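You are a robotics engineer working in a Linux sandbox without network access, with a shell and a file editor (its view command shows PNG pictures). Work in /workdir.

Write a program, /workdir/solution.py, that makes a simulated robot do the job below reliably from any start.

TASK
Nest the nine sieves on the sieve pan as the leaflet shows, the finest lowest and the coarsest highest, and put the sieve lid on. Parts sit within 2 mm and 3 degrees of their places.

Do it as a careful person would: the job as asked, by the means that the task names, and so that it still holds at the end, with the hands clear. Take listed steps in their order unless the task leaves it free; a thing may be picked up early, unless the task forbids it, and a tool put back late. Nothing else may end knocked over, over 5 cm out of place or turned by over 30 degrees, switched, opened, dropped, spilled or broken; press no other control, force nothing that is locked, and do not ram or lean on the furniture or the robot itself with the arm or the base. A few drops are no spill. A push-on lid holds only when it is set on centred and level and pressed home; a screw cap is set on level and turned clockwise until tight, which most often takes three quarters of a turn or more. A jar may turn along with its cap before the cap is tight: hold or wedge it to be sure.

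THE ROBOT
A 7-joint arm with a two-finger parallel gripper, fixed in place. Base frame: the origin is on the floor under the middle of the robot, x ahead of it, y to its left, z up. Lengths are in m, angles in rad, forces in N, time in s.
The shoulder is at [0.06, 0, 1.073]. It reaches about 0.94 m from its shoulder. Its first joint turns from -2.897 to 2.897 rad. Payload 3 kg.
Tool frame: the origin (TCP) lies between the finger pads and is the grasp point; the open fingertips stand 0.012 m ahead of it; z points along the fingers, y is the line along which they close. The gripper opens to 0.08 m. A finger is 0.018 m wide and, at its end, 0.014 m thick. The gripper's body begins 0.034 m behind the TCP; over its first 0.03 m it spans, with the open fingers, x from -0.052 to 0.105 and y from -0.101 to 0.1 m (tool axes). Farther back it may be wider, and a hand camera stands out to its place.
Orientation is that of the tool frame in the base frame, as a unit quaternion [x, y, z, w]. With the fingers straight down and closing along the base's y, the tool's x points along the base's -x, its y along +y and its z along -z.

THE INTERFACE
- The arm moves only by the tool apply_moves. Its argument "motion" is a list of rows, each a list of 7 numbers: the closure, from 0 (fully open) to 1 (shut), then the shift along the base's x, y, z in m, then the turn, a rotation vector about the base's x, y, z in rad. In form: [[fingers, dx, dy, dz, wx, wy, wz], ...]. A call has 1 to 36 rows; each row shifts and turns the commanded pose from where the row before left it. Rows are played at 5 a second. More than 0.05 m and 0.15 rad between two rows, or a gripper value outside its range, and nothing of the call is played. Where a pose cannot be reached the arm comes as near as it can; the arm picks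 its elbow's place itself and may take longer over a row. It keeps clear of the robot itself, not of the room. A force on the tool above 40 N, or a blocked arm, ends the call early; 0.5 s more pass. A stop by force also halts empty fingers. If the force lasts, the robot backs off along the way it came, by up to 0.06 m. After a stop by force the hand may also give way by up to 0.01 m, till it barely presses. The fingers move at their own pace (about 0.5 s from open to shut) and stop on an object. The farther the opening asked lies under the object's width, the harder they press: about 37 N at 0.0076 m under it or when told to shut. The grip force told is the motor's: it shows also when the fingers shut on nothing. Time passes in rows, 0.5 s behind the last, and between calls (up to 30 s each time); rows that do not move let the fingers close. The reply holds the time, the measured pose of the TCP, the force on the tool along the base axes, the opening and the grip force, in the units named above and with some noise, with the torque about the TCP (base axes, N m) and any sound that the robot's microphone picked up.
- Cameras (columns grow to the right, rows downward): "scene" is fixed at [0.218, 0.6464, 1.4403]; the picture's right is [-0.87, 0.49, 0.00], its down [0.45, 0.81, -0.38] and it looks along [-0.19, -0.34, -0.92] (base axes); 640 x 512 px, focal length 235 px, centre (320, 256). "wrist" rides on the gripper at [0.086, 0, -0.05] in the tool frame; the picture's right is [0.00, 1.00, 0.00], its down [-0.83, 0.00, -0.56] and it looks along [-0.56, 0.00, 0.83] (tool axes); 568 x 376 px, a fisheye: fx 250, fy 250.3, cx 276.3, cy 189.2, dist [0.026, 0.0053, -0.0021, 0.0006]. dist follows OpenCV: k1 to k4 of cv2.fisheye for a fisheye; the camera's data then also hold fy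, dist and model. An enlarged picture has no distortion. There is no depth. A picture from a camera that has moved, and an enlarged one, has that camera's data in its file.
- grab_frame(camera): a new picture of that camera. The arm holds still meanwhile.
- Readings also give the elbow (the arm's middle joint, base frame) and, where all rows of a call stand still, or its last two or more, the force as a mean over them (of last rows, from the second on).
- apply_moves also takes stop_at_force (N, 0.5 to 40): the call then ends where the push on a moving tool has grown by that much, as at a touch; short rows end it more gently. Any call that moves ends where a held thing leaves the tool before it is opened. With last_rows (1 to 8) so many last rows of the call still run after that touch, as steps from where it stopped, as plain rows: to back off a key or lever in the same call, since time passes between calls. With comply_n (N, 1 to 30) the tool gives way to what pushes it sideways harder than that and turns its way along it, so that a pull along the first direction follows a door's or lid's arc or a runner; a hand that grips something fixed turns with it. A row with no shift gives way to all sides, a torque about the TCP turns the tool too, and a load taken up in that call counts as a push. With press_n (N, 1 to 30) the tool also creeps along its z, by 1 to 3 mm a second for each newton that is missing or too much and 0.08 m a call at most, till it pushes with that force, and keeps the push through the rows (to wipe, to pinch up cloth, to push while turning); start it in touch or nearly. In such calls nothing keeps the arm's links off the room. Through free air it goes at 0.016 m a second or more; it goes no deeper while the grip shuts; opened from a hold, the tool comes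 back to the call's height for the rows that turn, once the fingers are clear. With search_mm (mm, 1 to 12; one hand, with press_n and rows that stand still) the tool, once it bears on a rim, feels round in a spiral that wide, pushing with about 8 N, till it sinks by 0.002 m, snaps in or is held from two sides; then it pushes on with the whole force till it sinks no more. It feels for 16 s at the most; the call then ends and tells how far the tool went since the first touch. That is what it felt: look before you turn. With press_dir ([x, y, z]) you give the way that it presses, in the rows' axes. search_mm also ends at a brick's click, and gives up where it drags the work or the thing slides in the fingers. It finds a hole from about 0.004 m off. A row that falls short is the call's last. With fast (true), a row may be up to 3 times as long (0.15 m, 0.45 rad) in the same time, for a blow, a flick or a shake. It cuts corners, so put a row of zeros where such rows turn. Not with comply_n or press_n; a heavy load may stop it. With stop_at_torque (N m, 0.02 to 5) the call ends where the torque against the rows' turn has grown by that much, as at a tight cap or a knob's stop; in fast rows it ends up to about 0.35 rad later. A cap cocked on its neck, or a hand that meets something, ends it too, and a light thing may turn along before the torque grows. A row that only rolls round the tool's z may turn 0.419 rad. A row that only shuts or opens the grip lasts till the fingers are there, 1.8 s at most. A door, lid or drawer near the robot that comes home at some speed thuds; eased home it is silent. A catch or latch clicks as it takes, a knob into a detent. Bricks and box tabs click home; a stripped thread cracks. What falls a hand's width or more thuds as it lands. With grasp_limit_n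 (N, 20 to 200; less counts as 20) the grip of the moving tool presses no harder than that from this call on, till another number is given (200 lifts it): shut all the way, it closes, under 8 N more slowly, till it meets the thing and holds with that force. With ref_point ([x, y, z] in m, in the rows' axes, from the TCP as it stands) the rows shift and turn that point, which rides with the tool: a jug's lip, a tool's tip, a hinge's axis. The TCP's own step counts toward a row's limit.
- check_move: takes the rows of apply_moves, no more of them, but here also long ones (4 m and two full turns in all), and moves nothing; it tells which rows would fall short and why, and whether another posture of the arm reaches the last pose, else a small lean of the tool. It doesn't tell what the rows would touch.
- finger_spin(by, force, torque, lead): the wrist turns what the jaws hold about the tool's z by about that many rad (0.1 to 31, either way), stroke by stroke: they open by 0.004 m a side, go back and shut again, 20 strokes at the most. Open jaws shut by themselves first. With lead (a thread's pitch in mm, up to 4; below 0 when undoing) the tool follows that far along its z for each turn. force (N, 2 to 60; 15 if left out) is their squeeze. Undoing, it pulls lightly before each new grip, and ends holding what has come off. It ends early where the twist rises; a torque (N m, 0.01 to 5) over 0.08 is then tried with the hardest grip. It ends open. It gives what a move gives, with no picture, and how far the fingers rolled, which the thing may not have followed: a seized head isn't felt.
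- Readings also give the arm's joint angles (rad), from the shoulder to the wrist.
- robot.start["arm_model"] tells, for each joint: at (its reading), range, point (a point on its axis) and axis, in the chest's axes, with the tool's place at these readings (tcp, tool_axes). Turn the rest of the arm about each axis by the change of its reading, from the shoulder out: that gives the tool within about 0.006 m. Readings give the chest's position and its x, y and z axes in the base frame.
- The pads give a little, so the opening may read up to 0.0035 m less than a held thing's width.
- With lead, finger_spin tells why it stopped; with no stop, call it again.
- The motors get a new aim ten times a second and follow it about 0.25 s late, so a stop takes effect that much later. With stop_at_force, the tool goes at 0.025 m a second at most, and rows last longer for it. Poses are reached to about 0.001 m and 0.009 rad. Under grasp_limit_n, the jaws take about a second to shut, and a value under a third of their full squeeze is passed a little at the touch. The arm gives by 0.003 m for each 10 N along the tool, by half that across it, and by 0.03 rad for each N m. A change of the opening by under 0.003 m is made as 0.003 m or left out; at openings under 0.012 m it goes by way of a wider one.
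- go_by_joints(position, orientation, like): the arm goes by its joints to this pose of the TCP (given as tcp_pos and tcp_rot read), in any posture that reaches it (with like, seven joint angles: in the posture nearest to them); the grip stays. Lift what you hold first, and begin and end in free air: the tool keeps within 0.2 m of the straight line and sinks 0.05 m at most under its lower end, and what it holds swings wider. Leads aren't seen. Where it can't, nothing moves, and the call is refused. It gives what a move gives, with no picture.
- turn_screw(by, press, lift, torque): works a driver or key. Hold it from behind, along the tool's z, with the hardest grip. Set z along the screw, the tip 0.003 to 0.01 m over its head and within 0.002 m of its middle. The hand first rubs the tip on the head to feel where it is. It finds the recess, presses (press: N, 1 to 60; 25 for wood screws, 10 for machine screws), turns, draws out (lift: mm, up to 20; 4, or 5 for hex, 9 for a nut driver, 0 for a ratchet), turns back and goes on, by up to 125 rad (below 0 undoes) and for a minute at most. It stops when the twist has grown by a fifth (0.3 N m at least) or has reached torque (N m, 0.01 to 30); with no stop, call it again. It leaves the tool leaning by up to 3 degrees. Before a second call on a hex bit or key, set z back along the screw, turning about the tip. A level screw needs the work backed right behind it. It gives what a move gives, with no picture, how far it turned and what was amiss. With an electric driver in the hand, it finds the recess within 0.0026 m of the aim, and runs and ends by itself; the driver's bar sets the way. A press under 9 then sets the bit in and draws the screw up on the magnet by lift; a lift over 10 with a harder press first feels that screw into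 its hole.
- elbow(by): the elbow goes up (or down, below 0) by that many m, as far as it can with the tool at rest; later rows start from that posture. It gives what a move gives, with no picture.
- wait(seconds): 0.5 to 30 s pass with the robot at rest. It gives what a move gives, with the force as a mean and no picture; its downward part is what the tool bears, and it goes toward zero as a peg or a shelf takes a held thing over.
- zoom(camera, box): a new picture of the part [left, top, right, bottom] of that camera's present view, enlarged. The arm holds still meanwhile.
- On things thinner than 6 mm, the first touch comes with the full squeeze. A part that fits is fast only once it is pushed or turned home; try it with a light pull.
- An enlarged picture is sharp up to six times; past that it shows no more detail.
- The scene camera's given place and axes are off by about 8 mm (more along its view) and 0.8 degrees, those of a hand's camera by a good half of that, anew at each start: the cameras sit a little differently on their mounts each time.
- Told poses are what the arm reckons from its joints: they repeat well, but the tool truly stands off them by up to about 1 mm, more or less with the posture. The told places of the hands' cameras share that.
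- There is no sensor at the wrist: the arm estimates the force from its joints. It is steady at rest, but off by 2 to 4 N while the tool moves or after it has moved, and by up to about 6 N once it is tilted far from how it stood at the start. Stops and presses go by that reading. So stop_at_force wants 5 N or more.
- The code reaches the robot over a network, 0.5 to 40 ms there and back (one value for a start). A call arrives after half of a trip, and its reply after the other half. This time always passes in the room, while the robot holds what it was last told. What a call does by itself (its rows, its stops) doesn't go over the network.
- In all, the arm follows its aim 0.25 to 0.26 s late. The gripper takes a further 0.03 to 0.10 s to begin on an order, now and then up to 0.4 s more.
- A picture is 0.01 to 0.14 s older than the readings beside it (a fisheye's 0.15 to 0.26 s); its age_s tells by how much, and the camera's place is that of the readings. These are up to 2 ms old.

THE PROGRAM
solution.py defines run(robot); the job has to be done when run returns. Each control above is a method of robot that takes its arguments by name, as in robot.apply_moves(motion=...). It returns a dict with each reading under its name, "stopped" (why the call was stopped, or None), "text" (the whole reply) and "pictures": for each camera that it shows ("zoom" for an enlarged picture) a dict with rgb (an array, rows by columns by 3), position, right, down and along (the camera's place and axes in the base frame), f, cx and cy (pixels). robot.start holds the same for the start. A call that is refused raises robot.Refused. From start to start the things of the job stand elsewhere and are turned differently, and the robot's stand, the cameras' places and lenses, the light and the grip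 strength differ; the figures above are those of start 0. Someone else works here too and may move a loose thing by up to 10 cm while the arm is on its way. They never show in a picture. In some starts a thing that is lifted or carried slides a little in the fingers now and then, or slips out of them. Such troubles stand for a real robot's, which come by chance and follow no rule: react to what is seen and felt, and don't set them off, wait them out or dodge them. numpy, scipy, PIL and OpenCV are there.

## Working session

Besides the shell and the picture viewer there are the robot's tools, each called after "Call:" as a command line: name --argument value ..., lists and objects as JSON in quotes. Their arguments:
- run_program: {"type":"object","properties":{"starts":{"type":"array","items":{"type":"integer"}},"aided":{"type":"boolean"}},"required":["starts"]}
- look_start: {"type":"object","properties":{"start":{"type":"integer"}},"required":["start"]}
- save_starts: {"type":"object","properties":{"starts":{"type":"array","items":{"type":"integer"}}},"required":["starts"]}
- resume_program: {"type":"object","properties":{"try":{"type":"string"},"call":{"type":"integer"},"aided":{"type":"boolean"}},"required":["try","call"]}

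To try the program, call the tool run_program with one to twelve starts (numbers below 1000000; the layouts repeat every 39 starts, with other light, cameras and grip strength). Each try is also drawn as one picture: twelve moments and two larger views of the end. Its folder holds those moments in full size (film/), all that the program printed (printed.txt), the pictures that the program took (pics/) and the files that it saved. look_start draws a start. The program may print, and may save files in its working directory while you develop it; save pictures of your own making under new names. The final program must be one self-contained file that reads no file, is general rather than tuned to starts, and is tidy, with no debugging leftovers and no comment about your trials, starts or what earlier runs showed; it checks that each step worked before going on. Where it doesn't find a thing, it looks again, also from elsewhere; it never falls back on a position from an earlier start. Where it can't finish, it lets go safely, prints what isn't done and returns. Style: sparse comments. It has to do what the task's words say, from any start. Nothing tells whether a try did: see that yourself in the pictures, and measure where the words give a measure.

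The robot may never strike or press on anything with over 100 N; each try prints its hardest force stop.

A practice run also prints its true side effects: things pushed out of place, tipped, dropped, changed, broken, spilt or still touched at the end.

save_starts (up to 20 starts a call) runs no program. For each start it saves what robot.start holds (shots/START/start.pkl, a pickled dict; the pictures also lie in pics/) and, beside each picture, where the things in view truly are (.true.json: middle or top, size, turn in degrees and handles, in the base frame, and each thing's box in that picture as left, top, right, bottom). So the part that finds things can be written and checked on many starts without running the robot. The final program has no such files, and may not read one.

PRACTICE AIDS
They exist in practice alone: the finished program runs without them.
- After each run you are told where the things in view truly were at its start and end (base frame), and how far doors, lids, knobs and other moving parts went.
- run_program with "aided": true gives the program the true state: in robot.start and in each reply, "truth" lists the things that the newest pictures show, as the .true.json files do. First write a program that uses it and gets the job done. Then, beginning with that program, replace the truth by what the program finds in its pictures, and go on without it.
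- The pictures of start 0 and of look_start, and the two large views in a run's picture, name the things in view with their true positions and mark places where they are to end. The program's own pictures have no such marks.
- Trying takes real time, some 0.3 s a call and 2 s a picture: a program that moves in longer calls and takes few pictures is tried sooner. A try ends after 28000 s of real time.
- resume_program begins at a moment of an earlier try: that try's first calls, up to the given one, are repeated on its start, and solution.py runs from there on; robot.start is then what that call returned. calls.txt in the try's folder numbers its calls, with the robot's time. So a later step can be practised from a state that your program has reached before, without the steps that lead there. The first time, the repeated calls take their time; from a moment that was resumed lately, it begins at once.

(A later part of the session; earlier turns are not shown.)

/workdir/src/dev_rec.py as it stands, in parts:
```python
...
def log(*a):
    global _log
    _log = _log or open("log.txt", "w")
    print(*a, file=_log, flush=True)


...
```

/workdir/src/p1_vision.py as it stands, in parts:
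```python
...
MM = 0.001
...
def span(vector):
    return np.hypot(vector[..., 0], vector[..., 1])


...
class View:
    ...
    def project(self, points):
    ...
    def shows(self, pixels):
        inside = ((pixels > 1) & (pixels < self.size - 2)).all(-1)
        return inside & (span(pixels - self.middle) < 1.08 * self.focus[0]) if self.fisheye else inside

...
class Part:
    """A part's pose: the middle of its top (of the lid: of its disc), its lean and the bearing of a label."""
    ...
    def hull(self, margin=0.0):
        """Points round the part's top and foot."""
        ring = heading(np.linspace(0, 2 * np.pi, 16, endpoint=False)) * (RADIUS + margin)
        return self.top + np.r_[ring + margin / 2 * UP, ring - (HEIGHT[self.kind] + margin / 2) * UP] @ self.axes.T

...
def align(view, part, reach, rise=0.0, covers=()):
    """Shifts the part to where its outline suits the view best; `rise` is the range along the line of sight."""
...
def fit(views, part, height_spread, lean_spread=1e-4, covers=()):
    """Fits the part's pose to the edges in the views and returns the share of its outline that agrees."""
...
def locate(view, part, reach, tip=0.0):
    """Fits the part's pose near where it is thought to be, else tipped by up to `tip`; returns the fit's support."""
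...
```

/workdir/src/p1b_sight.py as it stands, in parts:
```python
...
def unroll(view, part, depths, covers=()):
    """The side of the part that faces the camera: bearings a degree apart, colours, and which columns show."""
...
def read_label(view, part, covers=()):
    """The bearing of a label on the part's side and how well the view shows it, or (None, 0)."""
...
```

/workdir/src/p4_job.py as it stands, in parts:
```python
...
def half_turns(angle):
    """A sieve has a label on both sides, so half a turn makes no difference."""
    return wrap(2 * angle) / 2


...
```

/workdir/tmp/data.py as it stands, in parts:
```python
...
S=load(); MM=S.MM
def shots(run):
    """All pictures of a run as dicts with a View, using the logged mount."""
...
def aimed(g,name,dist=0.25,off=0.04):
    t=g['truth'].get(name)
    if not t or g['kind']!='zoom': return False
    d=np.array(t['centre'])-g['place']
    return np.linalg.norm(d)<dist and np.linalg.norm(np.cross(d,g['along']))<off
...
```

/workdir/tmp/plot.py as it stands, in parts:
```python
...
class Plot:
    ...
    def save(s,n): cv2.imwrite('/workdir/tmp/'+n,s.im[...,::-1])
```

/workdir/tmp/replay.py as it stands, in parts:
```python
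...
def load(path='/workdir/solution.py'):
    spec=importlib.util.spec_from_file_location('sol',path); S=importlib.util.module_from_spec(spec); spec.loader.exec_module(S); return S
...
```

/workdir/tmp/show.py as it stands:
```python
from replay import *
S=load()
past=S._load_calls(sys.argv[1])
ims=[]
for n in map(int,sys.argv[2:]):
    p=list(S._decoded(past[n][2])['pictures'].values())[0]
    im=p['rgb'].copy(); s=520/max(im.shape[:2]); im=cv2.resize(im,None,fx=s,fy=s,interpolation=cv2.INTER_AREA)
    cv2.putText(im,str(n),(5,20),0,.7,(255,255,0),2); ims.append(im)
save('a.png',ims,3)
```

View /workdir/tmp/a.png

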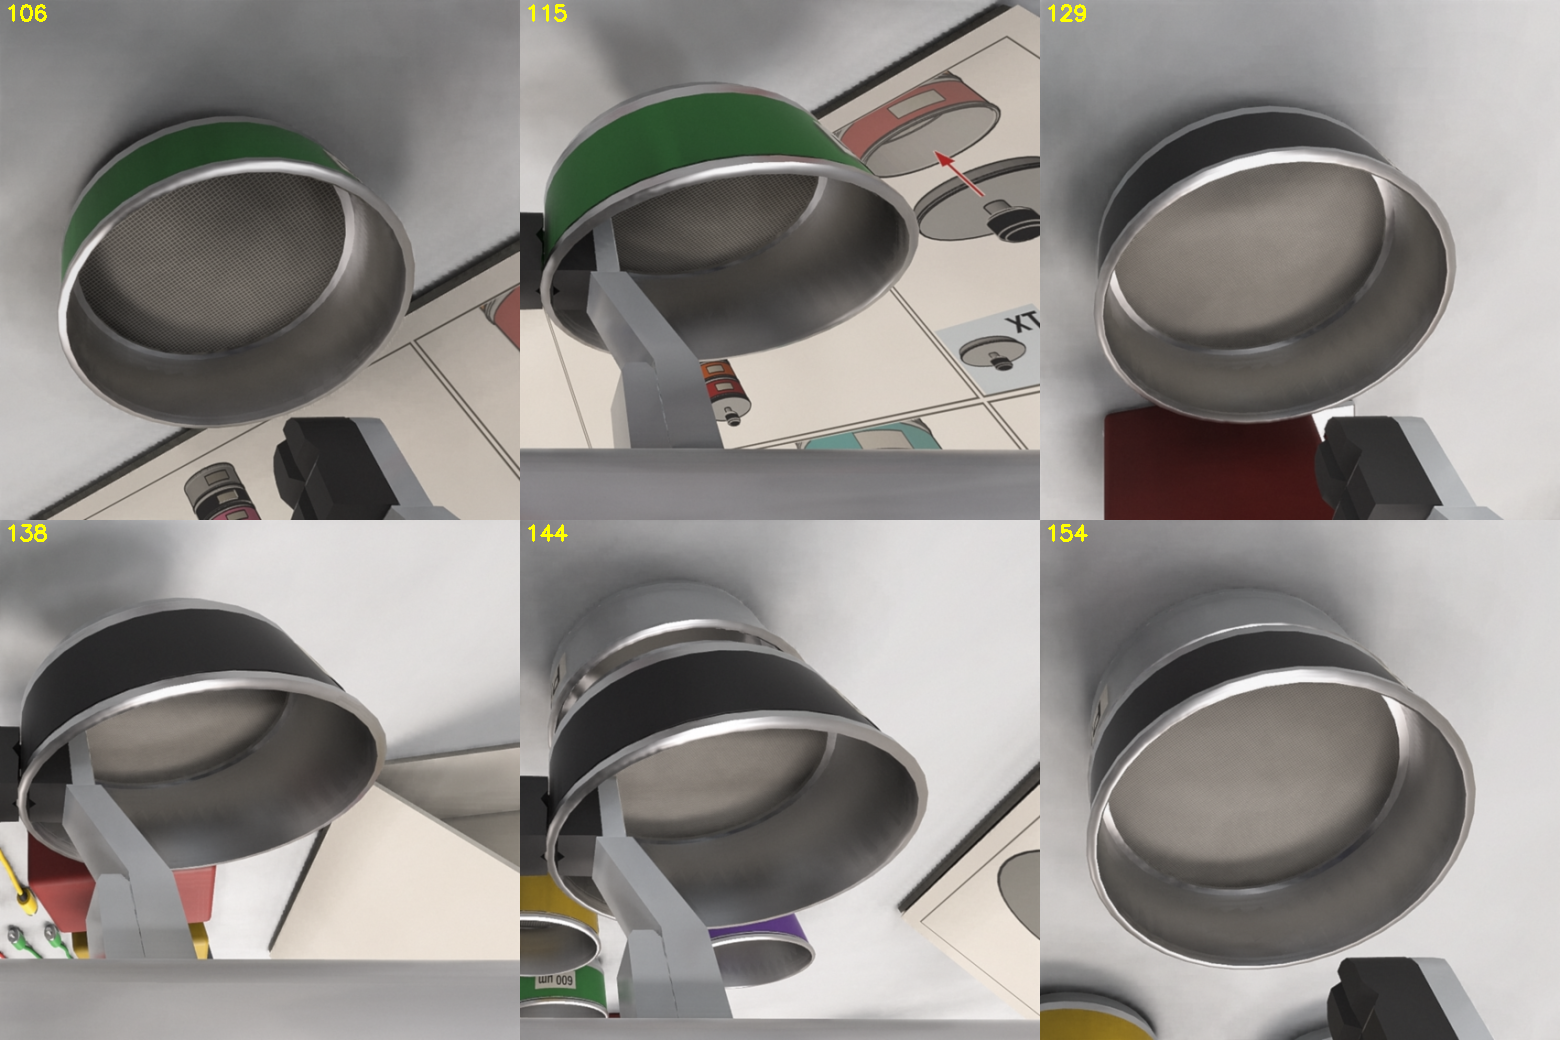

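```bash
cd /workdir/tmp; cat > lab1.py <<'E'
from data import *
g={s['n']:s for s in shots('025_start37')}
ims=[]
for n,name in ((115,'green'),(138,'black'),(144,'black')):
    s=g[n]; v=s['view'](); t=s['truth'][name+' sieve']
    p=S.Part(name,[*t['centre'][:2],t['foot_top_z'][1]]); print(S.locate(v,p,4*MM,0.35), t['yaw'])
    a,c,f=S.unroll(v,p,np.arange(0,30,0.5))
    im=cv2.resize(np.clip(c,0,255).astype(np.uint8),None,fx=6,fy=4,interpolation=cv2.INTER_NEAREST)
    for k in np.flatnonzero(f>S.READABLE): im[-6:,6*k:6*k+6]=(0,255,0)
    for d in (6,9,17,20.3): im[int(d*8),::4]=(255,0,0)
    ims.append(im); print(np.degrees(a[[0,-1]]), S.read_label(v,p))
save('a.png',ims,1)
E
python lab1.py
```

```text
0.8100263852242747 -138.0
[-236.  -76.] (np.float64(-1.6417675921103028), np.float64(0.16692801428423412))
0.9576379974326061 158.0
[ 65. 225.] (np.float64(3.6021722171160038), np.float64(0.16532212352250217))
0.9598965071151361 172.0
[ 78. 238.] (np.float64(3.8600680630235047), np.float64(0.14535751834342256))
```

View /workdir/tmp/a.png

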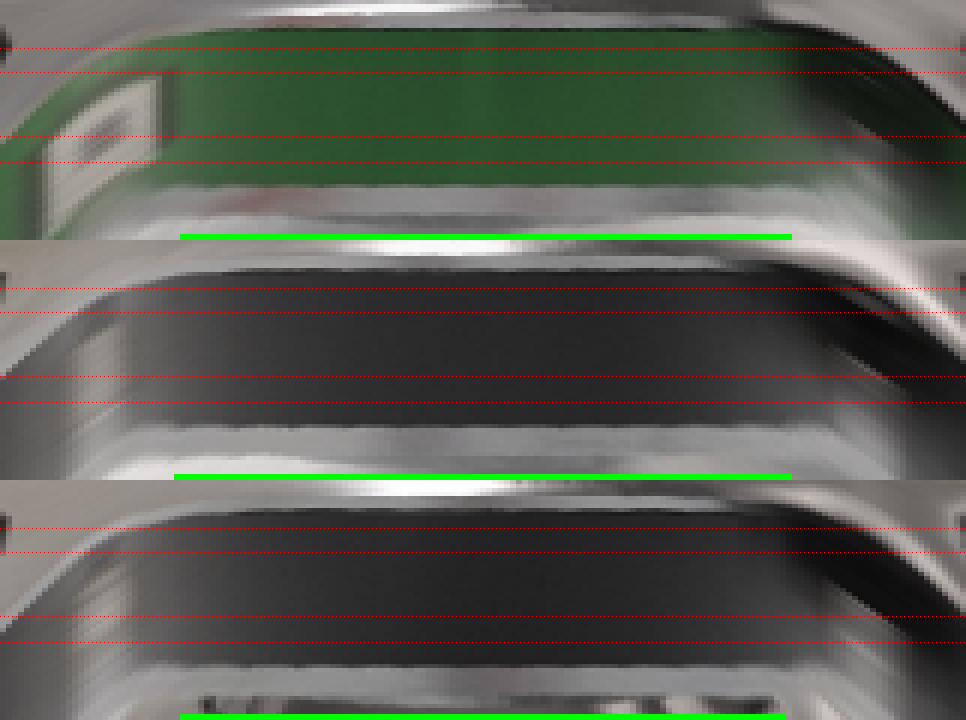

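```bash
cd /workdir/tmp; ls -d ../runs/*/calls.pkl | wc -l; du -sh ../runs; ls ../runs | tr '\n' ' '; python - <<'E'
from data import *
g=shots('025_start37'); print(g[60]['truth']['black sieve'], g[60]['truth']['sieve pan'])
E
```

```text
60
12G	../runs
002_start1 004_start3 005_start3 006_start3 007_start10 007_start15 007_start17 007_start20 007_start21 007_start27 007_start3 007_start34 008_start10 009_start0 009_start15 009_start20 009_start27 009_start5 009_start8 010_start0 010_start15 010_start20 010_start8 011_start8 012_start8 013_start8 014_start8 015_start15 015_start20 016_start15 016_start20 017_start15 018_start0 018_start1 018_start2 018_start4 018_start6 018_start7 019_start11 019_start12 019_start13 019_start14 019_start16 019_start18 019_start19 019_start22 019_start23 019_start24 019_start25 019_start9 020_start7 021_start7 022_start22 022_start26 022_start28 022_start29 022_start30 022_start34 023_start22 023_start26 023_start31 023_start32 023_start33 024_start26 024_start31 024_start32 024_start33 024_start35 024_start36 025_start24 025_start31 025_start36 025_start37 025_start38 025_start6 {'name': 'black sieve', 'centre': [0.651, 0.35, 0.756], 'size': [0.081, 0.08, 0.033], 'yaw': 156.0, 'tilt': 0, 'foot_top_z': [0.74, 0.773]} {'name': 'sieve pan', 'centre': [0.355, 0.566, 0.755], 'size': [0.081, 0.08, 0.03], 'yaw': -51.0, 'tilt': 0, 'foot_top_z': [0.74, 0.77]}
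```

```bash
cd /workdir/tmp; df -h /workdir | tail -1; cat > labset.py <<'E'
from data import *
import sys
from multiprocessing import Pool
def one(run):
    out=[]
    try: G=shots(run)
    except Exception as e: return out
    for s in G:
        if s['kind']!='zoom': continue
        names=[k for k in s['truth'] if ('sieve' in k and 'lid' not in k) and 'foot_top_z' in s['truth'][k] and aimed(s,k,0.7,0.03) and s['truth'][k]['tilt']<6]
        if not names: continue
        k=min(names,key=lambda k:np.linalg.norm(np.array(s['truth'][k]['centre'])-s['place'])); t=s['truth'][k]
        name='pan' if 'pan' in k else k.split()[0]
        if name not in S.ORDER: continue
        v=s['view']()
        p=S.Part(name,[*t['centre'][:2],t['foot_top_z'][1]])
        try:
            far=np.linalg.norm(p.top-v.place)>0.3
            if far: S.align(v,p,8*MM,8*MM); sup=S.fit([v],p,15*MM)
            else: sup=S.locate(v,p,3*MM,0)
            if sup<0.5: continue
            a,c,f=S.unroll(v,p,np.arange(0,28,0.5))
        except Exception as e: continue
        out.append(dict(run=run,n=s['n'],name=name,a=a,c=c.astype(np.uint8),f=S.unroll(v,p,[6,20.3,17])[2],true=np.radians(t['yaw']-90),far=far,width=s['width'],sup=sup))
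    return out
if __name__=='__main__':
    runs=[os.path.basename(os.path.dirname(p)) for pat in ('018','019','025','022','009') for p in sorted(glob.glob(f'/workdir/runs/{pat}*/calls.pkl'))]
    with Pool(2) as P: R=sum(P.map(one,runs,1),[])
    pickle.dump(R,open('labset.pkl','wb')); print(len(R))
E
OMP_NUM_THREADS=1 timeout 570 python labset.py
```

```text
/dev/vda        252G   13G   69G  16% /
365
```

```bash
cd /workdir/tmp; python - <<'E'
import pickle,collections
R=pickle.load(open('labset.pkl','rb')); print(collections.Counter(r['run'] for r in R), collections.Counter(r['far'] for r in R))
from data import *
G=shots('019_start12'); print(len(G), G[50]['truth'].keys())
E
```

```text
Counter({'022_start28': 39, '018_start2': 22, '018_start0': 19, '019_start23': 18, '019_start9': 17, '022_start34': 17, '018_start4': 16, '025_start37': 16, '019_start12': 15, '025_start24': 15, '025_start36': 15, '025_start38': 15, '022_start29': 15, '025_start6': 14, '019_start16': 13, '019_start24': 13, '022_start30': 13, '018_start1': 11, '018_start7': 11, '025_start31': 10, '019_start13': 9, '019_start25': 9, '018_start6': 8, '022_start26': 7, '019_start22': 4, '022_start22': 4}) Counter({np.False_: 323, np.True_: 42})
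199 dict_keys(['sieve pan', 'black sieve', 'pink sieve', 'purple sieve', 'blue sieve', 'teal sieve', 'green sieve', 'yellow sieve', 'orange sieve', 'red sieve', 'sieve lid'])
```

```bash
cd /workdir/tmp; cat > labset.py <<'E'
from data import *
import sys
from multiprocessing import Pool
def one(run):
    out=[]
    try: G=shots(run)
    except Exception as e: return out
    for s in G:
        if s['kind']!='zoom': continue
        v=s['view'](); best=None
        T={k:t for k,t in s['truth'].items() if 'foot_top_z' in t and 'sieve' in k}
        for k,t in T.items():
            name='pan' if 'pan' in k else k.split()[0]
            if name not in S.ORDER or t['tilt']>5: continue
            if any(o is not t and S.span(np.subtract(o['centre'],t['centre']))<0.05 and o['centre'][2]>t['centre'][2] for o in T.values()): continue
            p=S.Part(name,[*t['centre'][:2],t['foot_top_z'][1]])
            px=v.project(p.hull())
            if v.shows(px).mean()>0.9 and (best is None or np.ptp(px,axis=0).max()>best[0]): best=(np.ptp(px,axis=0).max(),p,t)
        if best is None: continue
        _,p,t=best
        try:
            far=np.linalg.norm(p.top-v.place)>0.3
            if far: S.align(v,p,8*MM,8*MM); sup=S.fit([v],p,15*MM)
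            else: sup=S.locate(v,p,3*MM,0)
            if sup<0.5: continue
            a,c,f=S.unroll(v,p,np.arange(0,28,0.5))
        except Exception as e: print(e); continue
        out.append(dict(run=run,n=s['n'],name=p.name,a=a,c=c.astype(np.uint8),f=S.unroll(v,p,[6,20.3,17])[2],true=np.radians(t['yaw']-90),far=far,width=s['width'],sup=sup))
    return out
if __name__=='__main__':
    runs=[os.path.basename(os.path.dirname(p)) for pat in ('018','019','025','022','009') for p in sorted(glob.glob(f'/workdir/runs/{pat}*/calls.pkl'))]
    with Pool(2) as P: R=sum(P.map(one,runs,1),[])
    pickle.dump(R,open('labset.pkl','wb')); print(len(R))
E
OMP_NUM_THREADS=1 timeout 570 python labset.py
```

```text
3298
```

```bash
cd /workdir/tmp; cat > labeval.py <<'E'
from data import *
import collections
R=pickle.load(open('labset.pkl','rb'))
def run(fn,show=True):
    res=[]
    for r in R:
        def unroll(view,part,depths,covers=()):
            d=np.asarray(depths)*2; i=np.floor(d).astype(int); w=(d-i)[:,None,None]
            c=r['c'].astype(np.float32)
            return r['a'],c[i]*(1-w)+c[np.minimum(i+1,len(c)-1)]*w,r['f']
        S.unroll=unroll
        l,q=fn(None,S.Part(r['name'],[0,0,0]))
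        e=np.nan if l is None else np.degrees(S.half_turns(l-r['true']))
        res.append((e,q))
    res=np.array(res)
    for kind in ('sieve','pan'):
      for far in (False,True):
        m=np.array([(r['name']=='pan')==(kind=='pan') and r['far']==far for r in R])
        e,q=res[m].T; ok=np.isfinite(e)
        s=f'{kind} far={far} n={m.sum()} read={ok.sum()} '
        for lo,hi in ((0,.12),(.12,.15),(.15,.2),(.2,.3),(.3,1)):
            k=ok&(q>lo)&(q<=hi); g=k&(abs(e)<6)
            if k.any(): s+=f'| q<{hi}: {k.sum()} bad {(k&~g).sum()} rms {np.sqrt(np.mean(e[g]**2)) if g.any() else 0:.2f} max {abs(e[g]).max() if g.any() else 0:.1f}'
        print(s)
    if show: print([(R[i]['run'],R[i]['n'],R[i]['name'],round(res[i,0]),round(res[i,1],2)) for i in np.flatnonzero(abs(res[:,0])>6)][:40])
    return res
if __name__=='__main__': run(S.read_label)
E
python labeval.py
```

```text
sieve far=False n=1672 read=1576 | q<0.12: 4 bad 1 rms 0.25 max 0.4| q<0.15: 14 bad 2 rms 0.57 max 1.1| q<0.2: 72 bad 11 rms 0.55 max 1.3| q<0.3: 99 bad 0 rms 0.47 max 2.0| q<1: 1387 bad 0 rms 0.32 max 1.0
sieve far=True n=1423 read=946 | q<0.12: 24 bad 0 rms 0.40 max 0.8| q<0.15: 87 bad 0 rms 0.60 max 2.0| q<0.2: 132 bad 0 rms 0.46 max 1.1| q<0.3: 217 bad 0 rms 0.41 max 1.2| q<1: 486 bad 0 rms 0.36 max 1.3
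pan far=False n=90 read=45 | q<0.15: 1 bad 0 rms 1.93 max 1.9| q<0.2: 2 bad 0 rms 1.21 max 1.4| q<0.3: 4 bad 0 rms 0.81 max 1.1| q<1: 38 bad 0 rms 0.27 max 0.6
pan far=True n=113 read=36 | q<0.12: 2 bad 0 rms 0.95 max 1.0| q<0.15: 7 bad 0 rms 1.54 max 3.0| q<0.2: 9 bad 0 rms 1.03 max 1.6| q<0.3: 6 bad 0 rms 0.59 max 1.0| q<1: 12 bad 0 rms 0.99 max 2.4
[('018_start0', 149, 'green', -56, np.float64(0.18)), ('019_start12', 195, 'green', -34, np.float64(0.17)), ('019_start12', 198, 'green', -35, np.float64(0.17)), ('019_start22', 112, 'red', -17, np.float64(0.15)), ('019_start22', 116, 'red', -19, np.float64(0.17)), ('019_start22', 482, 'green', 31, np.float64(0.17)), ('019_start24', 121, 'yellow', -17, np.float64(0.16)), ('025_start36', 130, 'black', 15, np.float64(0.09)), ('025_start37', 115, 'green', -45, np.float64(0.16)), ('025_start37', 118, 'green', -44, np.float64(0.16)), ('025_start37', 138, 'black', -42, np.float64(0.17)), ('025_start37', 141, 'black', -43, np.float64(0.17)), ('025_start37', 144, 'black', -41, np.float64(0.15)), ('025_start37', 147, 'black', -41, np.float64(0.15))]
```

```bash
cd /workdir/tmp; cat > lab2.py <<'E'
from labeval import *
res=run(S.read_label,False)
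bad=np.flatnonzero(abs(res[:,0])>6)[[0,1,3,5,6,7,8,10]]
good=np.random.default_rng(1).permutation(np.flatnonzero((abs(res[:,0])<6)&(res[:,1]<0.2)&np.array([r['name']!='pan' for r in R])))[:16]
ims=[]
for i in [*bad,*good]:
    r=R[i]; im=cv2.resize(r['c'],None,fx=3,fy=2,interpolation=cv2.INTER_NEAREST)
    for k in np.flatnonzero(r['f']>S.READABLE): im[-3:,3*k:3*k+3]=(0,255,0)
    cv2.putText(im,'%.0f'%res[i,0],(5,20),0,.6,(255,255,0),2)
    ims.append(im)
save('a.png',ims,3)
E
python lab2.py >/dev/null
```

```text
(no output)
```

View /workdir/tmp/a.png

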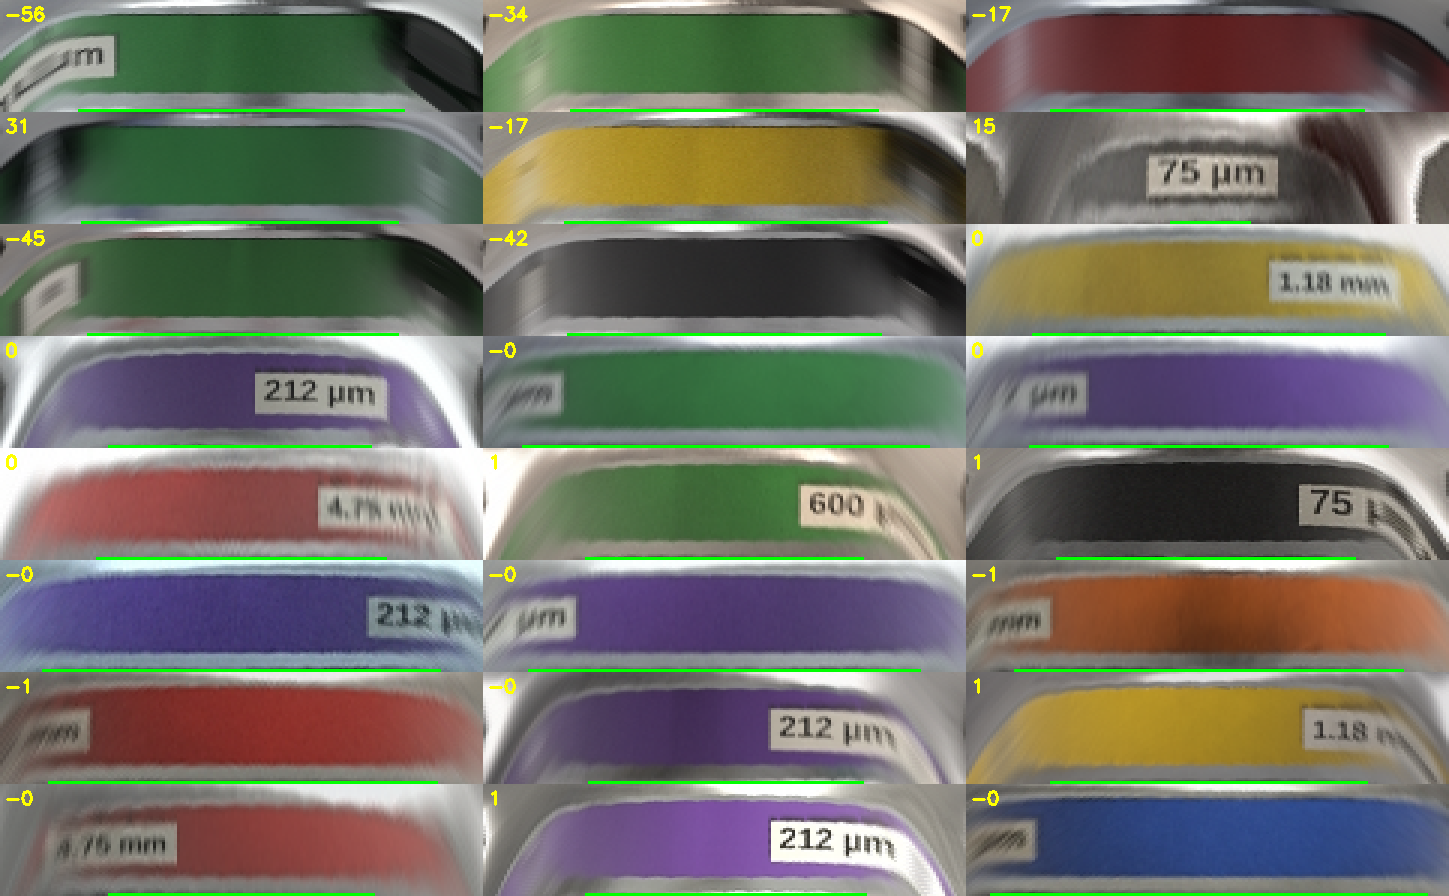

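```bash
cd /workdir/tmp; cat > lab3.py <<'E'
from labeval import *
from scipy import ndimage
READABLE=S.READABLE
stats=[]
def make(th,k1=2,k2=3):
  def read_label(view, part, covers=()):
    angles, colours, facing = S.unroll(view, part, [6, 20.3, *np.arange(9, 17.5, 0.5)], covers)
    white, readable = colours.min(2), facing > READABLE
    if part.kind == "pan":
        ground = np.minimum(white[0], white[1])
        mark, half = 1 - np.sort(white[2:], 0)[2] / np.maximum(ground, 1), 19.5
        mark = shade = ndimage.grey_closing(mark, 11)
    else:
        inside, brightness = (np.sort(shade[2:], 0)[-3] for shade in (white, colours.max(2)))
        mark, half = (inside - np.minimum(white[0], white[1])) / (brightness + 5), 21.0
        shade = np.log(inside+5)
    runs, _ = ndimage.label(readable & (mark > 0.14))
    sizes = np.bincount(runs[runs > 0], minlength=2)
    run = np.flatnonzero(runs == max(sizes.argmax(), 1))
    if len(run) < 9 or np.median(mark[run]) < 0.2:
        return None, 0.0
    level = np.median(mark[run]) / 2
    strong = run[mark[run] > level]
    ends = []
    for end, way in ((strong[0], -1), (strong[-1], 1)):
        while 2 < end < len(mark) - 3 and readable[end + way] and mark[end + way] > level:
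            end += way
        if 2 < end < len(mark) - 3 and readable[end + 2 * way] and shade[end-way]-shade[end+2*way]>th*(part.kind!='pan'):
            edge = end + way * (mark[end] - level) / (mark[end] - mark[end + way])
            ends.append((edge - way * half, facing[end]))
    if not ends or len(strong) > 2 * half + 5 or abs(ends[0][0] - ends[-1][0]) > 5:
        return None, 0.0
    middles, weights = np.transpose(ends)
    return angles[0] + np.radians(np.average(middles, weights=weights**2)), weights.sum() / 2
  return read_label
for th in (0.1,0.15,0.2,0.3): print(th); run(make(th))
E
python lab3.py | cut -c1-330 | grep -v "^pan"
```

```text
0.1
sieve far=False n=1672 read=1568 | q<0.12: 4 bad 1 rms 0.25 max 0.4| q<0.15: 15 bad 1 rms 0.56 max 1.1| q<0.2: 63 bad 1 rms 0.56 max 1.3| q<0.3: 99 bad 0 rms 0.47 max 2.0| q<1: 1387 bad 0 rms 0.32 max 1.0
sieve far=True n=1423 read=1019 | q<0.12: 38 bad 2 rms 0.46 max 1.3| q<0.15: 98 bad 0 rms 0.58 max 2.0| q<0.2: 160 bad 0 rms 0.45 max 1.1| q<0.3: 247 bad 0 rms 0.38 max 1.2| q<1: 476 bad 1 rms 0.36 max 1.0
[('019_start16', 73, 'black', 16, np.float64(0.1)), ('019_start16', 164, 'black', 15, np.float64(0.1)), ('025_start36', 130, 'black', 15, np.float64(0.09)), ('025_start37', 138, 'black', -42, np.float64(0.17)), ('025_start37', 147, 'black', -41, np.float64(0.15)), ('025_start37', 452, 'red', -11, np.float64(0.35))]
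0.15
sieve far=False n=1672 read=1566 | q<0.12: 5 bad 1 rms 0.38 max 0.6| q<0.15: 14 bad 0 rms 0.56 max 1.1| q<0.2: 62 bad 0 rms 0.56 max 1.3| q<0.3: 98 bad 0 rms 0.43 max 1.2| q<1: 1387 bad 0 rms 0.32 max 1.0
sieve far=True n=1423 read=1036 | q<0.12: 45 bad 2 rms 0.48 max 1.3| q<0.15: 99 bad 0 rms 0.58 max 2.0| q<0.2: 163 bad 0 rms 0.45 max 1.1| q<0.3: 254 bad 0 rms 0.38 max 1.2| q<1: 475 bad 1 rms 0.36 max 1.0
[('019_start16', 73, 'black', 16, np.float64(0.1)), ('019_start16', 164, 'black', 15, np.float64(0.1)), ('025_start36', 130, 'black', 15, np.float64(0.09)), ('025_start37', 452, 'red', -11, np.float64(0.35))]
0.2
sieve far=False n=1672 read=1566 | q<0.12: 5 bad 1 rms 0.38 max 0.6| q<0.15: 14 bad 0 rms 0.56 max 1.1| q<0.2: 62 bad 0 rms 0.56 max 1.3| q<0.3: 98 bad 0 rms 0.43 max 1.2| q<1: 1387 bad 0 rms 0.32 max 1.0
sieve far=True n=1423 read=1061 | q<0.12: 47 bad 2 rms 0.48 max 1.3| q<0.15: 104 bad 0 rms 0.57 max 2.0| q<0.2: 171 bad 0 rms 0.44 max 1.1| q<0.3: 266 bad 0 rms 0.38 max 1.2| q<1: 473 bad 1 rms 0.36 max 1.0
[('019_start16', 73, 'black', 16, np.float64(0.1)), ('019_start16', 164, 'black', 15, np.float64(0.1)), ('025_start36', 130, 'black', 15, np.float64(0.09)), ('025_start37', 452, 'red', -11, np.float64(0.35))]
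0.3
sieve far=False n=1672 read=1566 | q<0.12: 4 bad 0 rms 0.38 max 0.6| q<0.15: 15 bad 0 rms 0.56 max 1.1| q<0.2: 63 bad 0 rms 0.55 max 1.3| q<0.3: 102 bad 0 rms 0.44 max 1.2| q<1: 1382 bad 0 rms 0.32 max 1.0
sieve far=True n=1423 read=1073 | q<0.12: 46 bad 0 rms 0.47 max 1.3| q<0.15: 108 bad 0 rms 0.56 max 2.0| q<0.2: 176 bad 0 rms 0.44 max 1.1| q<0.3: 274 bad 0 rms 0.38 max 1.2| q<1: 469 bad 1 rms 0.35 max 1.0
[('025_start37', 452, 'red', -11, np.float64(0.35))]
```

```bash
cd /workdir/tmp; sed -i 's/for th in (0.1,0.15,0.2,0.3)/for th in (0.35,0.45,0.6)/' lab3.py; python lab3.py | cut -c1-260 | grep -v "^pan"; cat ../runs/0{18,19,25}*/log.txt | grep INSPECT | grep -v "true 10" | sed 's/.* q \([0-9.]*\).*/\1/' | awk '{n++; if($1<=0.15)k++} END{print n,k}'; python show.py 025_start37 452
```

```text
0.35
sieve far=False n=1672 read=1565 | q<0.12: 4 bad 0 rms 0.38 max 0.6| q<0.15: 15 bad 0 rms 0.56 max 1.1| q<0.2: 64 bad 0 rms 0.55 max 1.3| q<0.3: 111 bad 0 rms 0.44 max 1.2| q<1: 1371 bad 0 rms 0.32 max 1.0
sieve far=True n=1423 read=1072 | q<0.12: 44 bad 0 rms 0.46 max 1.3| q<0.15: 107 bad 0 rms 0.56 max 2.0| q<0.2: 183 bad 0 rms 0.44 max 1.1| q<0.3: 277 bad 0 rms 0.38 max 1.2| q<1: 461 bad 1 rms 0.35 max 1.0
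[('025_start37', 452, 'red', -11, np.float64(0.35))]
0.45
sieve far=False n=1672 read=1506 | q<0.12: 4 bad 0 rms 0.38 max 0.6| q<0.15: 16 bad 0 rms 0.59 max 1.1| q<0.2: 63 bad 0 rms 0.58 max 1.3| q<0.3: 133 bad 0 rms 0.49 max 1.3| q<1: 1290 bad 0 rms 0.32 max 1.0
sieve far=True n=1423 read=1048 | q<0.12: 44 bad 0 rms 0.46 max 1.3| q<0.15: 102 bad 0 rms 0.57 max 2.0| q<0.2: 184 bad 0 rms 0.45 max 1.2| q<0.3: 278 bad 0 rms 0.38 max 1.2| q<1: 440 bad 1 rms 0.35 max 1.0
[('025_start37', 452, 'red', -11, np.float64(0.35))]
0.6
sieve far=False n=1672 read=1394 | q<0.12: 4 bad 0 rms 0.38 max 0.6| q<0.15: 15 bad 0 rms 0.56 max 1.1| q<0.2: 57 bad 0 rms 0.54 max 1.3| q<0.3: 97 bad 0 rms 0.44 max 1.2| q<1: 1221 bad 0 rms 0.32 max 1.0
sieve far=True n=1423 read=1024 | q<0.12: 42 bad 0 rms 0.47 max 1.3| q<0.15: 106 bad 0 rms 0.54 max 1.3| q<0.2: 193 bad 0 rms 0.45 max 1.1| q<0.3: 265 bad 0 rms 0.37 max 1.2| q<1: 418 bad 1 rms 0.35 max 1.0
[('025_start37', 452, 'red', -11, np.float64(0.35))]
256 38
```

View /workdir/tmp/a.png

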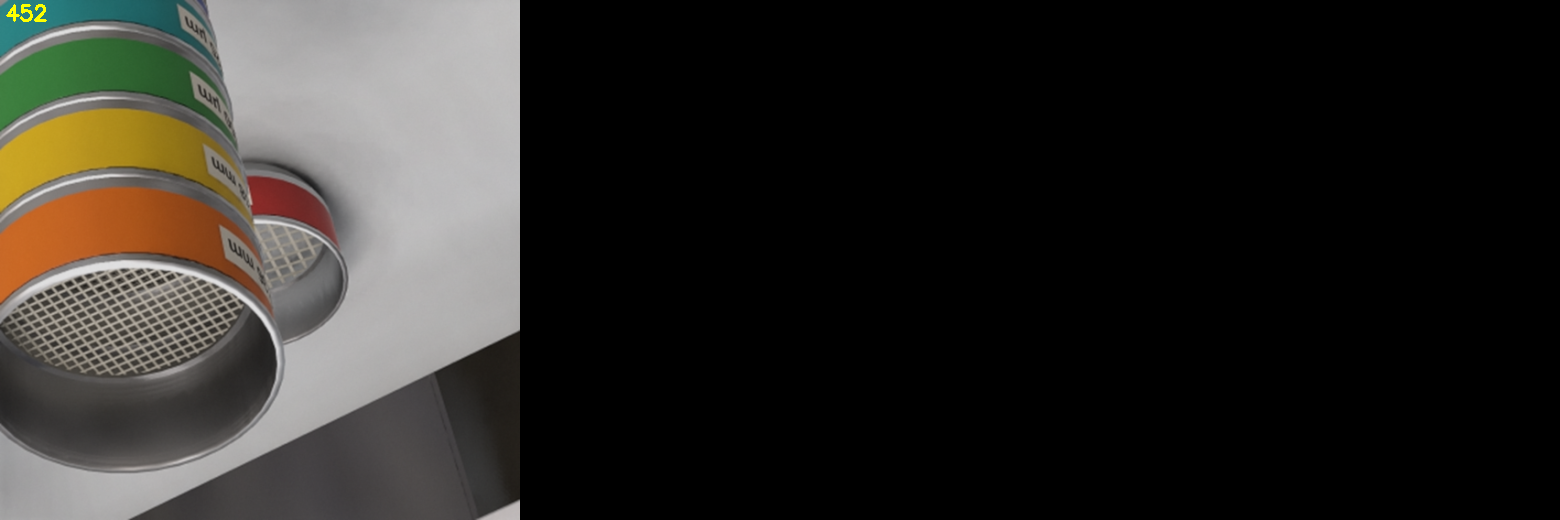

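```bash
cd /workdir/tmp; for r in 24 38 36 31; do echo == $r; grep -E "stack sup|miss \[|INSPECT|SIGHT|lowered|pressed|VERDICT|OWN|measure pan" ../runs/025_start$r/log.txt | grep -v grip | cut -c1-175 | head -$([ $r = 24 ] && echo 70 || echo 12); done
```

```text
== 24
  measure pan pan sup 0.85 moved [-0.13  0.    0.59] lean [0. 0.] label False | true 740-770 tilt 0 err [-1.2 -1.2]
  measure pan pan sup 0.89 moved [ 1.31  1.16 -0.15] lean [0. 0.] label False | true 740-770 tilt 0 err [0.2 0. ]
  measure pan pan sup 0.96 moved [-0.15 -0.47 -0.11] lean [0. 0.] label False | true 740-770 tilt 0 err [ 0.  -0.5]
  measure pan pan sup 0.92 moved [0.36 0.33 0.41] lean [0. 0.] label 116.9 q 0.44 | true 740-770 tilt 0 err [ 0.4 -0.1] lab -0.1
  measure pan pan sup 0.90 moved [0.41 0.12 0.02] lean [0. 0.] label 117.1 q 0.45 | true 740-770 tilt 0 err [ 0.8 -0. ] lab 0.1
  stack sup 0.97 [-0.92 -0.18 -0.03] | true 740-770 tilt 0 err [-0.1 -0.2]
  miss [ -1.17  -0.29 -35.37] lean [ 0.06 -0.22] spin -0.0
  stack sup 0.85 [ 0.46 -0.45 -0.15] | true 740-770 tilt 0 err [ 0.3 -0.6]
  miss [  0.76  -0.36 -10.69] lean [-0.16  0.24] spin -0.0
  lowered [-0.55  0.41  0.89] False [-2.3, 0.5, 6.6] [-0.32, -0.27, 0.1]
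  INSPECT sup 0.99 offset [-0.57  0.38  0.53] drift [-0.57  0.38] lean [-0.08 -0.02] turn 0.0 q 0.37 | true 763-796 tilt 0 err [-0.2 -0.3] lab 0.1
  stack sup 0.88 [-0.06  0.02  0.33] | true 763-796 tilt 0 err [-0.3 -0.3]
  miss [  0.68  -1.9  -35.51] lean [-0.04 -0.02] spin 0.2
  stack sup 1.00 [ 0.06  0.11 -0.45] | true 763-796 tilt 0 err [-0.2 -0.1]
  miss [ -0.98   1.96 -10.37] lean [-0.06 -0.14] spin 0.2
  stack sup 0.98 [-0.04  0.11  0.03] | true 763-796 tilt 0 err [-0.3 -0. ]
  miss [ -0.25   0.18 -11.18] lean [-0.06 -0.16] spin 0.3
  lowered [0.01 0.12 0.09] False [-3.7, -0.2, 5.3] [-0.09, -0.4, -0.02]
  stack sup 0.88 [ 0.24  0.04 -0.21] | true 763-796 tilt 0 err [-0.  0.]
  INSPECT sup 0.97 offset [0.21 0.21 0.18] drift [-0.29  0.54] lean [-0.18 -0.08] turn 0.6 q 0.38 | true 789-822 tilt 0 err [0.2 0.2] lab 0.7
  stack sup 0.95 [0.12 0.13 0.21] | true 789-822 tilt 0 err [0.3 0.3]
  miss [  0.25   0.2  -34.87] lean [ 0.1  -0.15] spin -0.3
  stack sup 0.92 [ 0.28 -0.11 -0.15] | true 789-822 tilt 0 err [0.6 0.2]
  miss [ -0.14  -0.3  -11.08] lean [ 0.13 -0.07] spin 0.5
  lowered [0.43 0.33 0.24] False [-0.3, 2.4, 5.3] [-0.45, -0.24, 0.16]
  stack sup 0.93 [ 0.31 -0.22  0.11] | true 789-822 tilt 0 err [-0.1  0. ]
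  INSPECT sup 0.93 offset [ 0.38 -0.3  -0.15] drift [0.08 0.24] lean [-0.08 -0.06] turn 0.2 q 0.21 | true 815-848 tilt 0 err [ 0.3 -0.3] lab 0.3
  stack sup 1.00 [-0.44 -0.22  0.06] | true 815-848 tilt 0 err [-0.2 -0.5]
  miss [ -0.48   0.06 -35.05] lean [-0.08 -0.24] spin -0.1
  stack sup 1.00 [ 0.23  0.07 -0.08] | true 815-848 tilt 0 err [ 0.1 -0.4]
  miss [  0.46  -0.47 -10.91] lean [ 0.37 -0.07] spin 0.3
  lowered [ 0.68 -0.    0.09] False [-1.7, 0.3, 6.2] [-0.26, -0.24, 0.06]
  stack sup 1.00 [-0.08 -0.16  0.45] | true 815-848 tilt 0 err [-0.  -0.6]
  INSPECT sup 0.96 offset [ 0.35 -0.16 -0.17] drift [0.44 0.08] lean [-0.11 -0.03] turn 0.0 q 0.40 | true 841-874 tilt 0 err [-0.7 -0.8] lab 0.0
  SIGHT sup 0.90 rows 40 chain [ 0.94 -0.25] raw [ 1.12 -0.25] drift [ 1.17 -0.38] lean [-1.65 -0.71] TRUE [2. 0.]
  stack sup 0.98 [ 0.71 -0.21  0.18] | true 841-874 tilt 0 err [ 0. -1.]
  miss [  0.56  -0.17 -35.31] lean [ 0.19 -0.02] spin 0.2
  stack sup 1.00 [-0.12  0.27 -0.17] | true 841-874 tilt 0 err [-0.1 -0.7]
  miss [  0.14   0.34 -10.52] lean [-0.34 -0.21] spin 0.2
  lowered [ 0.68 -0.18  0.03] False [-3.7, 0.0, 5.7] [-0.26, -0.31, 0.09]
  stack sup 1.00 [ 0.2  -0.3   0.35] | true 841-874 tilt 0 err [ 0.1 -1. ]
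  INSPECT sup 0.91 offset [-0.08 -0.08 -0.48] drift [ 0.59 -0.13] lean [-0.02 -0.06] turn 0.3 q 0.22 | true 867-900 tilt 0 err [ 0.  -0.1] lab -0.2
  SIGHT sup 0.96 rows 25 chain [ 1.09 -0.46] raw [ 1.12 -0.54] drift [ 1.22 -0.69] lean [-1.4  -0.98] TRUE [ 2. -1.]
  stack sup 1.00 [-0.24  0.02 -0.23] | true 867-900 tilt 0 err [-0.2 -0.1]
  miss [ -0.01   0.32 -34.84] lean [-0.07  0.06] spin -0.0
  stack sup 1.00 [-0.16  0.15 -0.01] | true 867-900 tilt 0 err [-0.4  0.1]
  miss [  0.07  -0.43 -11.07] lean [-0.14  0.12] spin -0.3
  lowered [0.99 0.16 0.18] False [-1.0, 2.4, 4.2] [-0.45, -0.21, 0.15]
  stack sup 1.00 [ 0.5  -0.15  0.06] | true 867-900 tilt 0 err [ 0.1 -0.1]
  INSPECT sup 0.93 offset [0.21 0.14 0.01] drift [ 0.93 -0.22] lean [-0.01 -0.06] turn 0.2 q 0.37 | true 893-926 tilt 0 err [ 0.3 -0.9] lab -0.2
  SIGHT sup 0.92 rows 39 chain [ 1.43 -0.55] raw [ 1.62 -0.23] drift [ 1.74 -0.4 ] lean [-1.36 -0.97] TRUE [2. 0.]
  stack sup 1.00 [-0.12 -0.16  0.06] | true 893-926 tilt 0 err [ 0.2 -1.1]
  miss [ -0.33   0.13 -34.86] lean [0.11 0.22] spin -0.0
  stack sup 1.00 [0.15 0.37 0.02] | true 893-926 tilt 0 err [ 0.4 -0.7]
  miss [  0.32   0.63 -11.35] lean [ 0.15 -0.06] spin -0.1
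  lowered [0.12 0.14 0.4 ] False [-2.8, 0.3, 6.1] [-0.3, -0.49, 0.13]
  stack sup 1.00 [-0.21 -0.04  0.23] | true 893-926 tilt 0 err [ 0.2 -0.7]
  INSPECT sup 0.98 offset [-0.21  0.46 -0.24] drift [1.03 0.38] lean [-0.11 -0.13] turn 0.1 q 0.38 | true 919-952 tilt 0 err [-0.  -0.3] lab 0.2
  SIGHT sup 1.00 rows 35 chain [1.54 0.05] raw [1.16 0.28] drift [1.31 0.06] lean [-1.4  -0.98] TRUE [2. 0.]
  stack sup 1.00 [ 0.11 -0.05  0.23] | true 919-952 tilt 0 err [ 0.1 -0.3]
  miss [  0.48  -0.38 -34.36] lean [-0.12  0.24] spin 0.0
  stack sup 1.00 [-0.06 -0.07 -0.  ] | true 919-952 tilt 0 err [ 0.  -0.4]
  miss [ -0.23  -0.75 -11.72] lean [ 0.05 -0.18] spin 0.0
  lowered [ 0.35 -0.04  0.56] True [-1.5, 0.3, 1.4] [-0.12, -0.11, 0.15]
  stack sup 1.00 [ 0.22 -0.33 -0.03] | true 919-952 tilt 0 err [ 0.2 -0.7]
  INSPECT sup 1.00 offset [ 0.27 -0.21 -0.28] drift [1.08 0.18] lean [-0.14 -0.11] turn 0.0 q 0.39 | true 945-978 tilt 0 err [ 0.5 -1. ] lab 0.0
  SIGHT sup 0.91 rows 34 chain [ 1.58 -0.15] raw [ 1.56 -0.05] drift [ 1.75 -0.35] lean [-1.65 -1.05] TRUE [2. 0.]
  stack sup 1.00 [-0.5   0.27  0.16] | true 945-978 tilt 0 err [-0.  -0.7]
  miss [ -0.38   0.25 -34.68] lean [ 0.16 -0.12] spin -0.1
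  stack sup 1.00 [0.05 0.16 0.06] | true 945-978 tilt 0 err [ 0.  -0.5]
== 38
  measure pan pan sup 0.93 moved [0.68 1.22 0.8 ] lean [0. 0.] label False | true 740-770 tilt 0 err [-0.2  0.6]
  measure pan pan sup 0.89 moved [ 0.11 -0.31  0.19] lean [0. 0.] label False | true 740-770 tilt 0 err [-0.1  0.3]
  measure pan pan sup 0.85 moved [ 0.23 -0.18 -0.07] lean [0. 0.] label False | true 740-770 tilt 0 err [0.1 0.1]
  measure pan pan sup 0.83 moved [ 0.18 -0.06 -0.08] lean [0. 0.] label 136.8 q 0.45 | true 740-770 tilt 0 err [0.3 0. ] lab -0.2
  measure pan pan sup 0.83 moved [-0.21 -0.08 -0.01] lean [0. 0.] label 136.8 q 0.45 | true 740-770 tilt 0 err [ 0.1 -0.1] lab -0.2
  stack sup 0.94 [-0.55  0.31  0.14] | true 740-770 tilt 0 err [-0.5  0.3]
  miss [ -0.4   0.2 -34.3] lean [ 0.08 -0.19] spin 0.1
  stack sup 0.96 [0.4  0.05 0.09] | true 740-770 tilt 0 err [-0.1  0.3]
  miss [ -0.35   0.15 -11.59] lean [ 0.28 -0.05] spin 0.0
  lowered [-0.08  0.28  0.69] True [0.9, 1.9, 0.3] [-0.08, -0.05, 0.19]
  INSPECT sup 0.77 offset [0.04 0.1  0.63] drift [0.04 0.1 ] lean [-0.24 -0.03] turn 0.0 q 0.37 | true 763-796 tilt 0 err [-0.   0.4] lab -0.2
  pressed [ 0.22  0.5  -0.99] True [0.5, -0.1, 3.5] [0.13 0.16 1.  ]
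== 36
  measure pan pan sup 0.97 moved [-0.52  1.11  0.63] lean [0. 0.] label -63.0 q 0.18 | true 740-770 tilt 0 err [-1.  -0.5] lab 1.0
  measure pan pan sup 0.96 moved [-0.08  0.76  0.04] lean [0. 0.] label -64.0 q 0.42 | true 740-770 tilt 0 err [-1.   0.3] lab -0.0
  stack sup 0.91 [-0.37 -0.37 -0.06] | true 740-770 tilt 0 err [-1.4 -0.1]
  miss [ -0.23  -0.61 -34.92] lean [-0.29 -0.04] spin 0.1
  stack sup 0.92 [0.41 0.23 0.01] | true 740-770 tilt 0 err [-1.   0.2]
  miss [  0.09   0.19 -10.94] lean [0.4  0.08] spin 0.1
  lowered [-0.19 -0.19  0.94] True [-0.6, 0.9, -0.5] [-0.24, -0.24, 0.11]
  INSPECT sup 0.94 offset [-0.09 -0.24  0.56] drift [-0.09 -0.24] lean [-0.06 -0.03] turn 0.0 q 0.34 | true 763-796 tilt 0 err [-1.1 -0.1] lab 1.0
  stack sup 1.00 [0.51 0.18 0.06] | true 763-796 tilt 0 err [-0.6  0.1]
  miss [  0.23   0.14 -35.26] lean [ 0.01 -0.01] spin 0.1
  stack sup 0.97 [-0.02  0.38 -0.13] | true 763-796 tilt 0 err [-0.6  0.5]
  miss [  0.31   0.3  -10.76] lean [-0.02  0.04] spin 0.2
== 31
  measure pan pan sup 0.97 moved [0.64 0.15 0.41] lean [0. 0.] label -33.5 q 0.16 | true 740-770 tilt 0 err [ 0.3 -0.6] lab 1.5
  measure pan pan sup 0.90 moved [ 0.1   0.85 -0.03] lean [0. 0.] label -34.9 q 0.46 | true 740-770 tilt 0 err [0.4 0.3] lab 0.1
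  stack sup 0.87 [-0.01 -0.32  0.22] | true 740-770 tilt 0 err [ 0.4 -0.1]
  miss [  0.48  -0.16 -34.15] lean [0.48 0.14] spin 0.3
  stack sup 0.87 [0.11 0.11 0.14] | true 740-770 tilt 0 err [0.5 0. ]
  miss [  0.01  -0.31 -11.13] lean [-0.24  0.04] spin -0.4
  lowered [0.1  0.61 0.33] False [0.3, -1.4, 4.5] [0.06, 0.02, 0.23]
  INSPECT sup 0.98 offset [-0.05  0.66 -0.11] drift [-0.05  0.66] lean [0.01 0.03] turn 0.2 q 0.42 | true 763-796 tilt 0 err [ 0.5 -0.3] lab 0.3
  stack sup 0.86 [-0.23  0.06  0.54] | true 763-796 tilt 0 err [ 0.3 -0.2]
  miss [  0.43   0.15 -34.37] lean [ 0.2  -0.27] spin -0.2
  stack sup 0.95 [ 0.29 -0.26 -0.37] | true 763-796 tilt 0 err [ 0.6 -0.5]
  miss [ -0.37   0.25 -11.47] lean [-0.11 -0.02] spin -0.2
```

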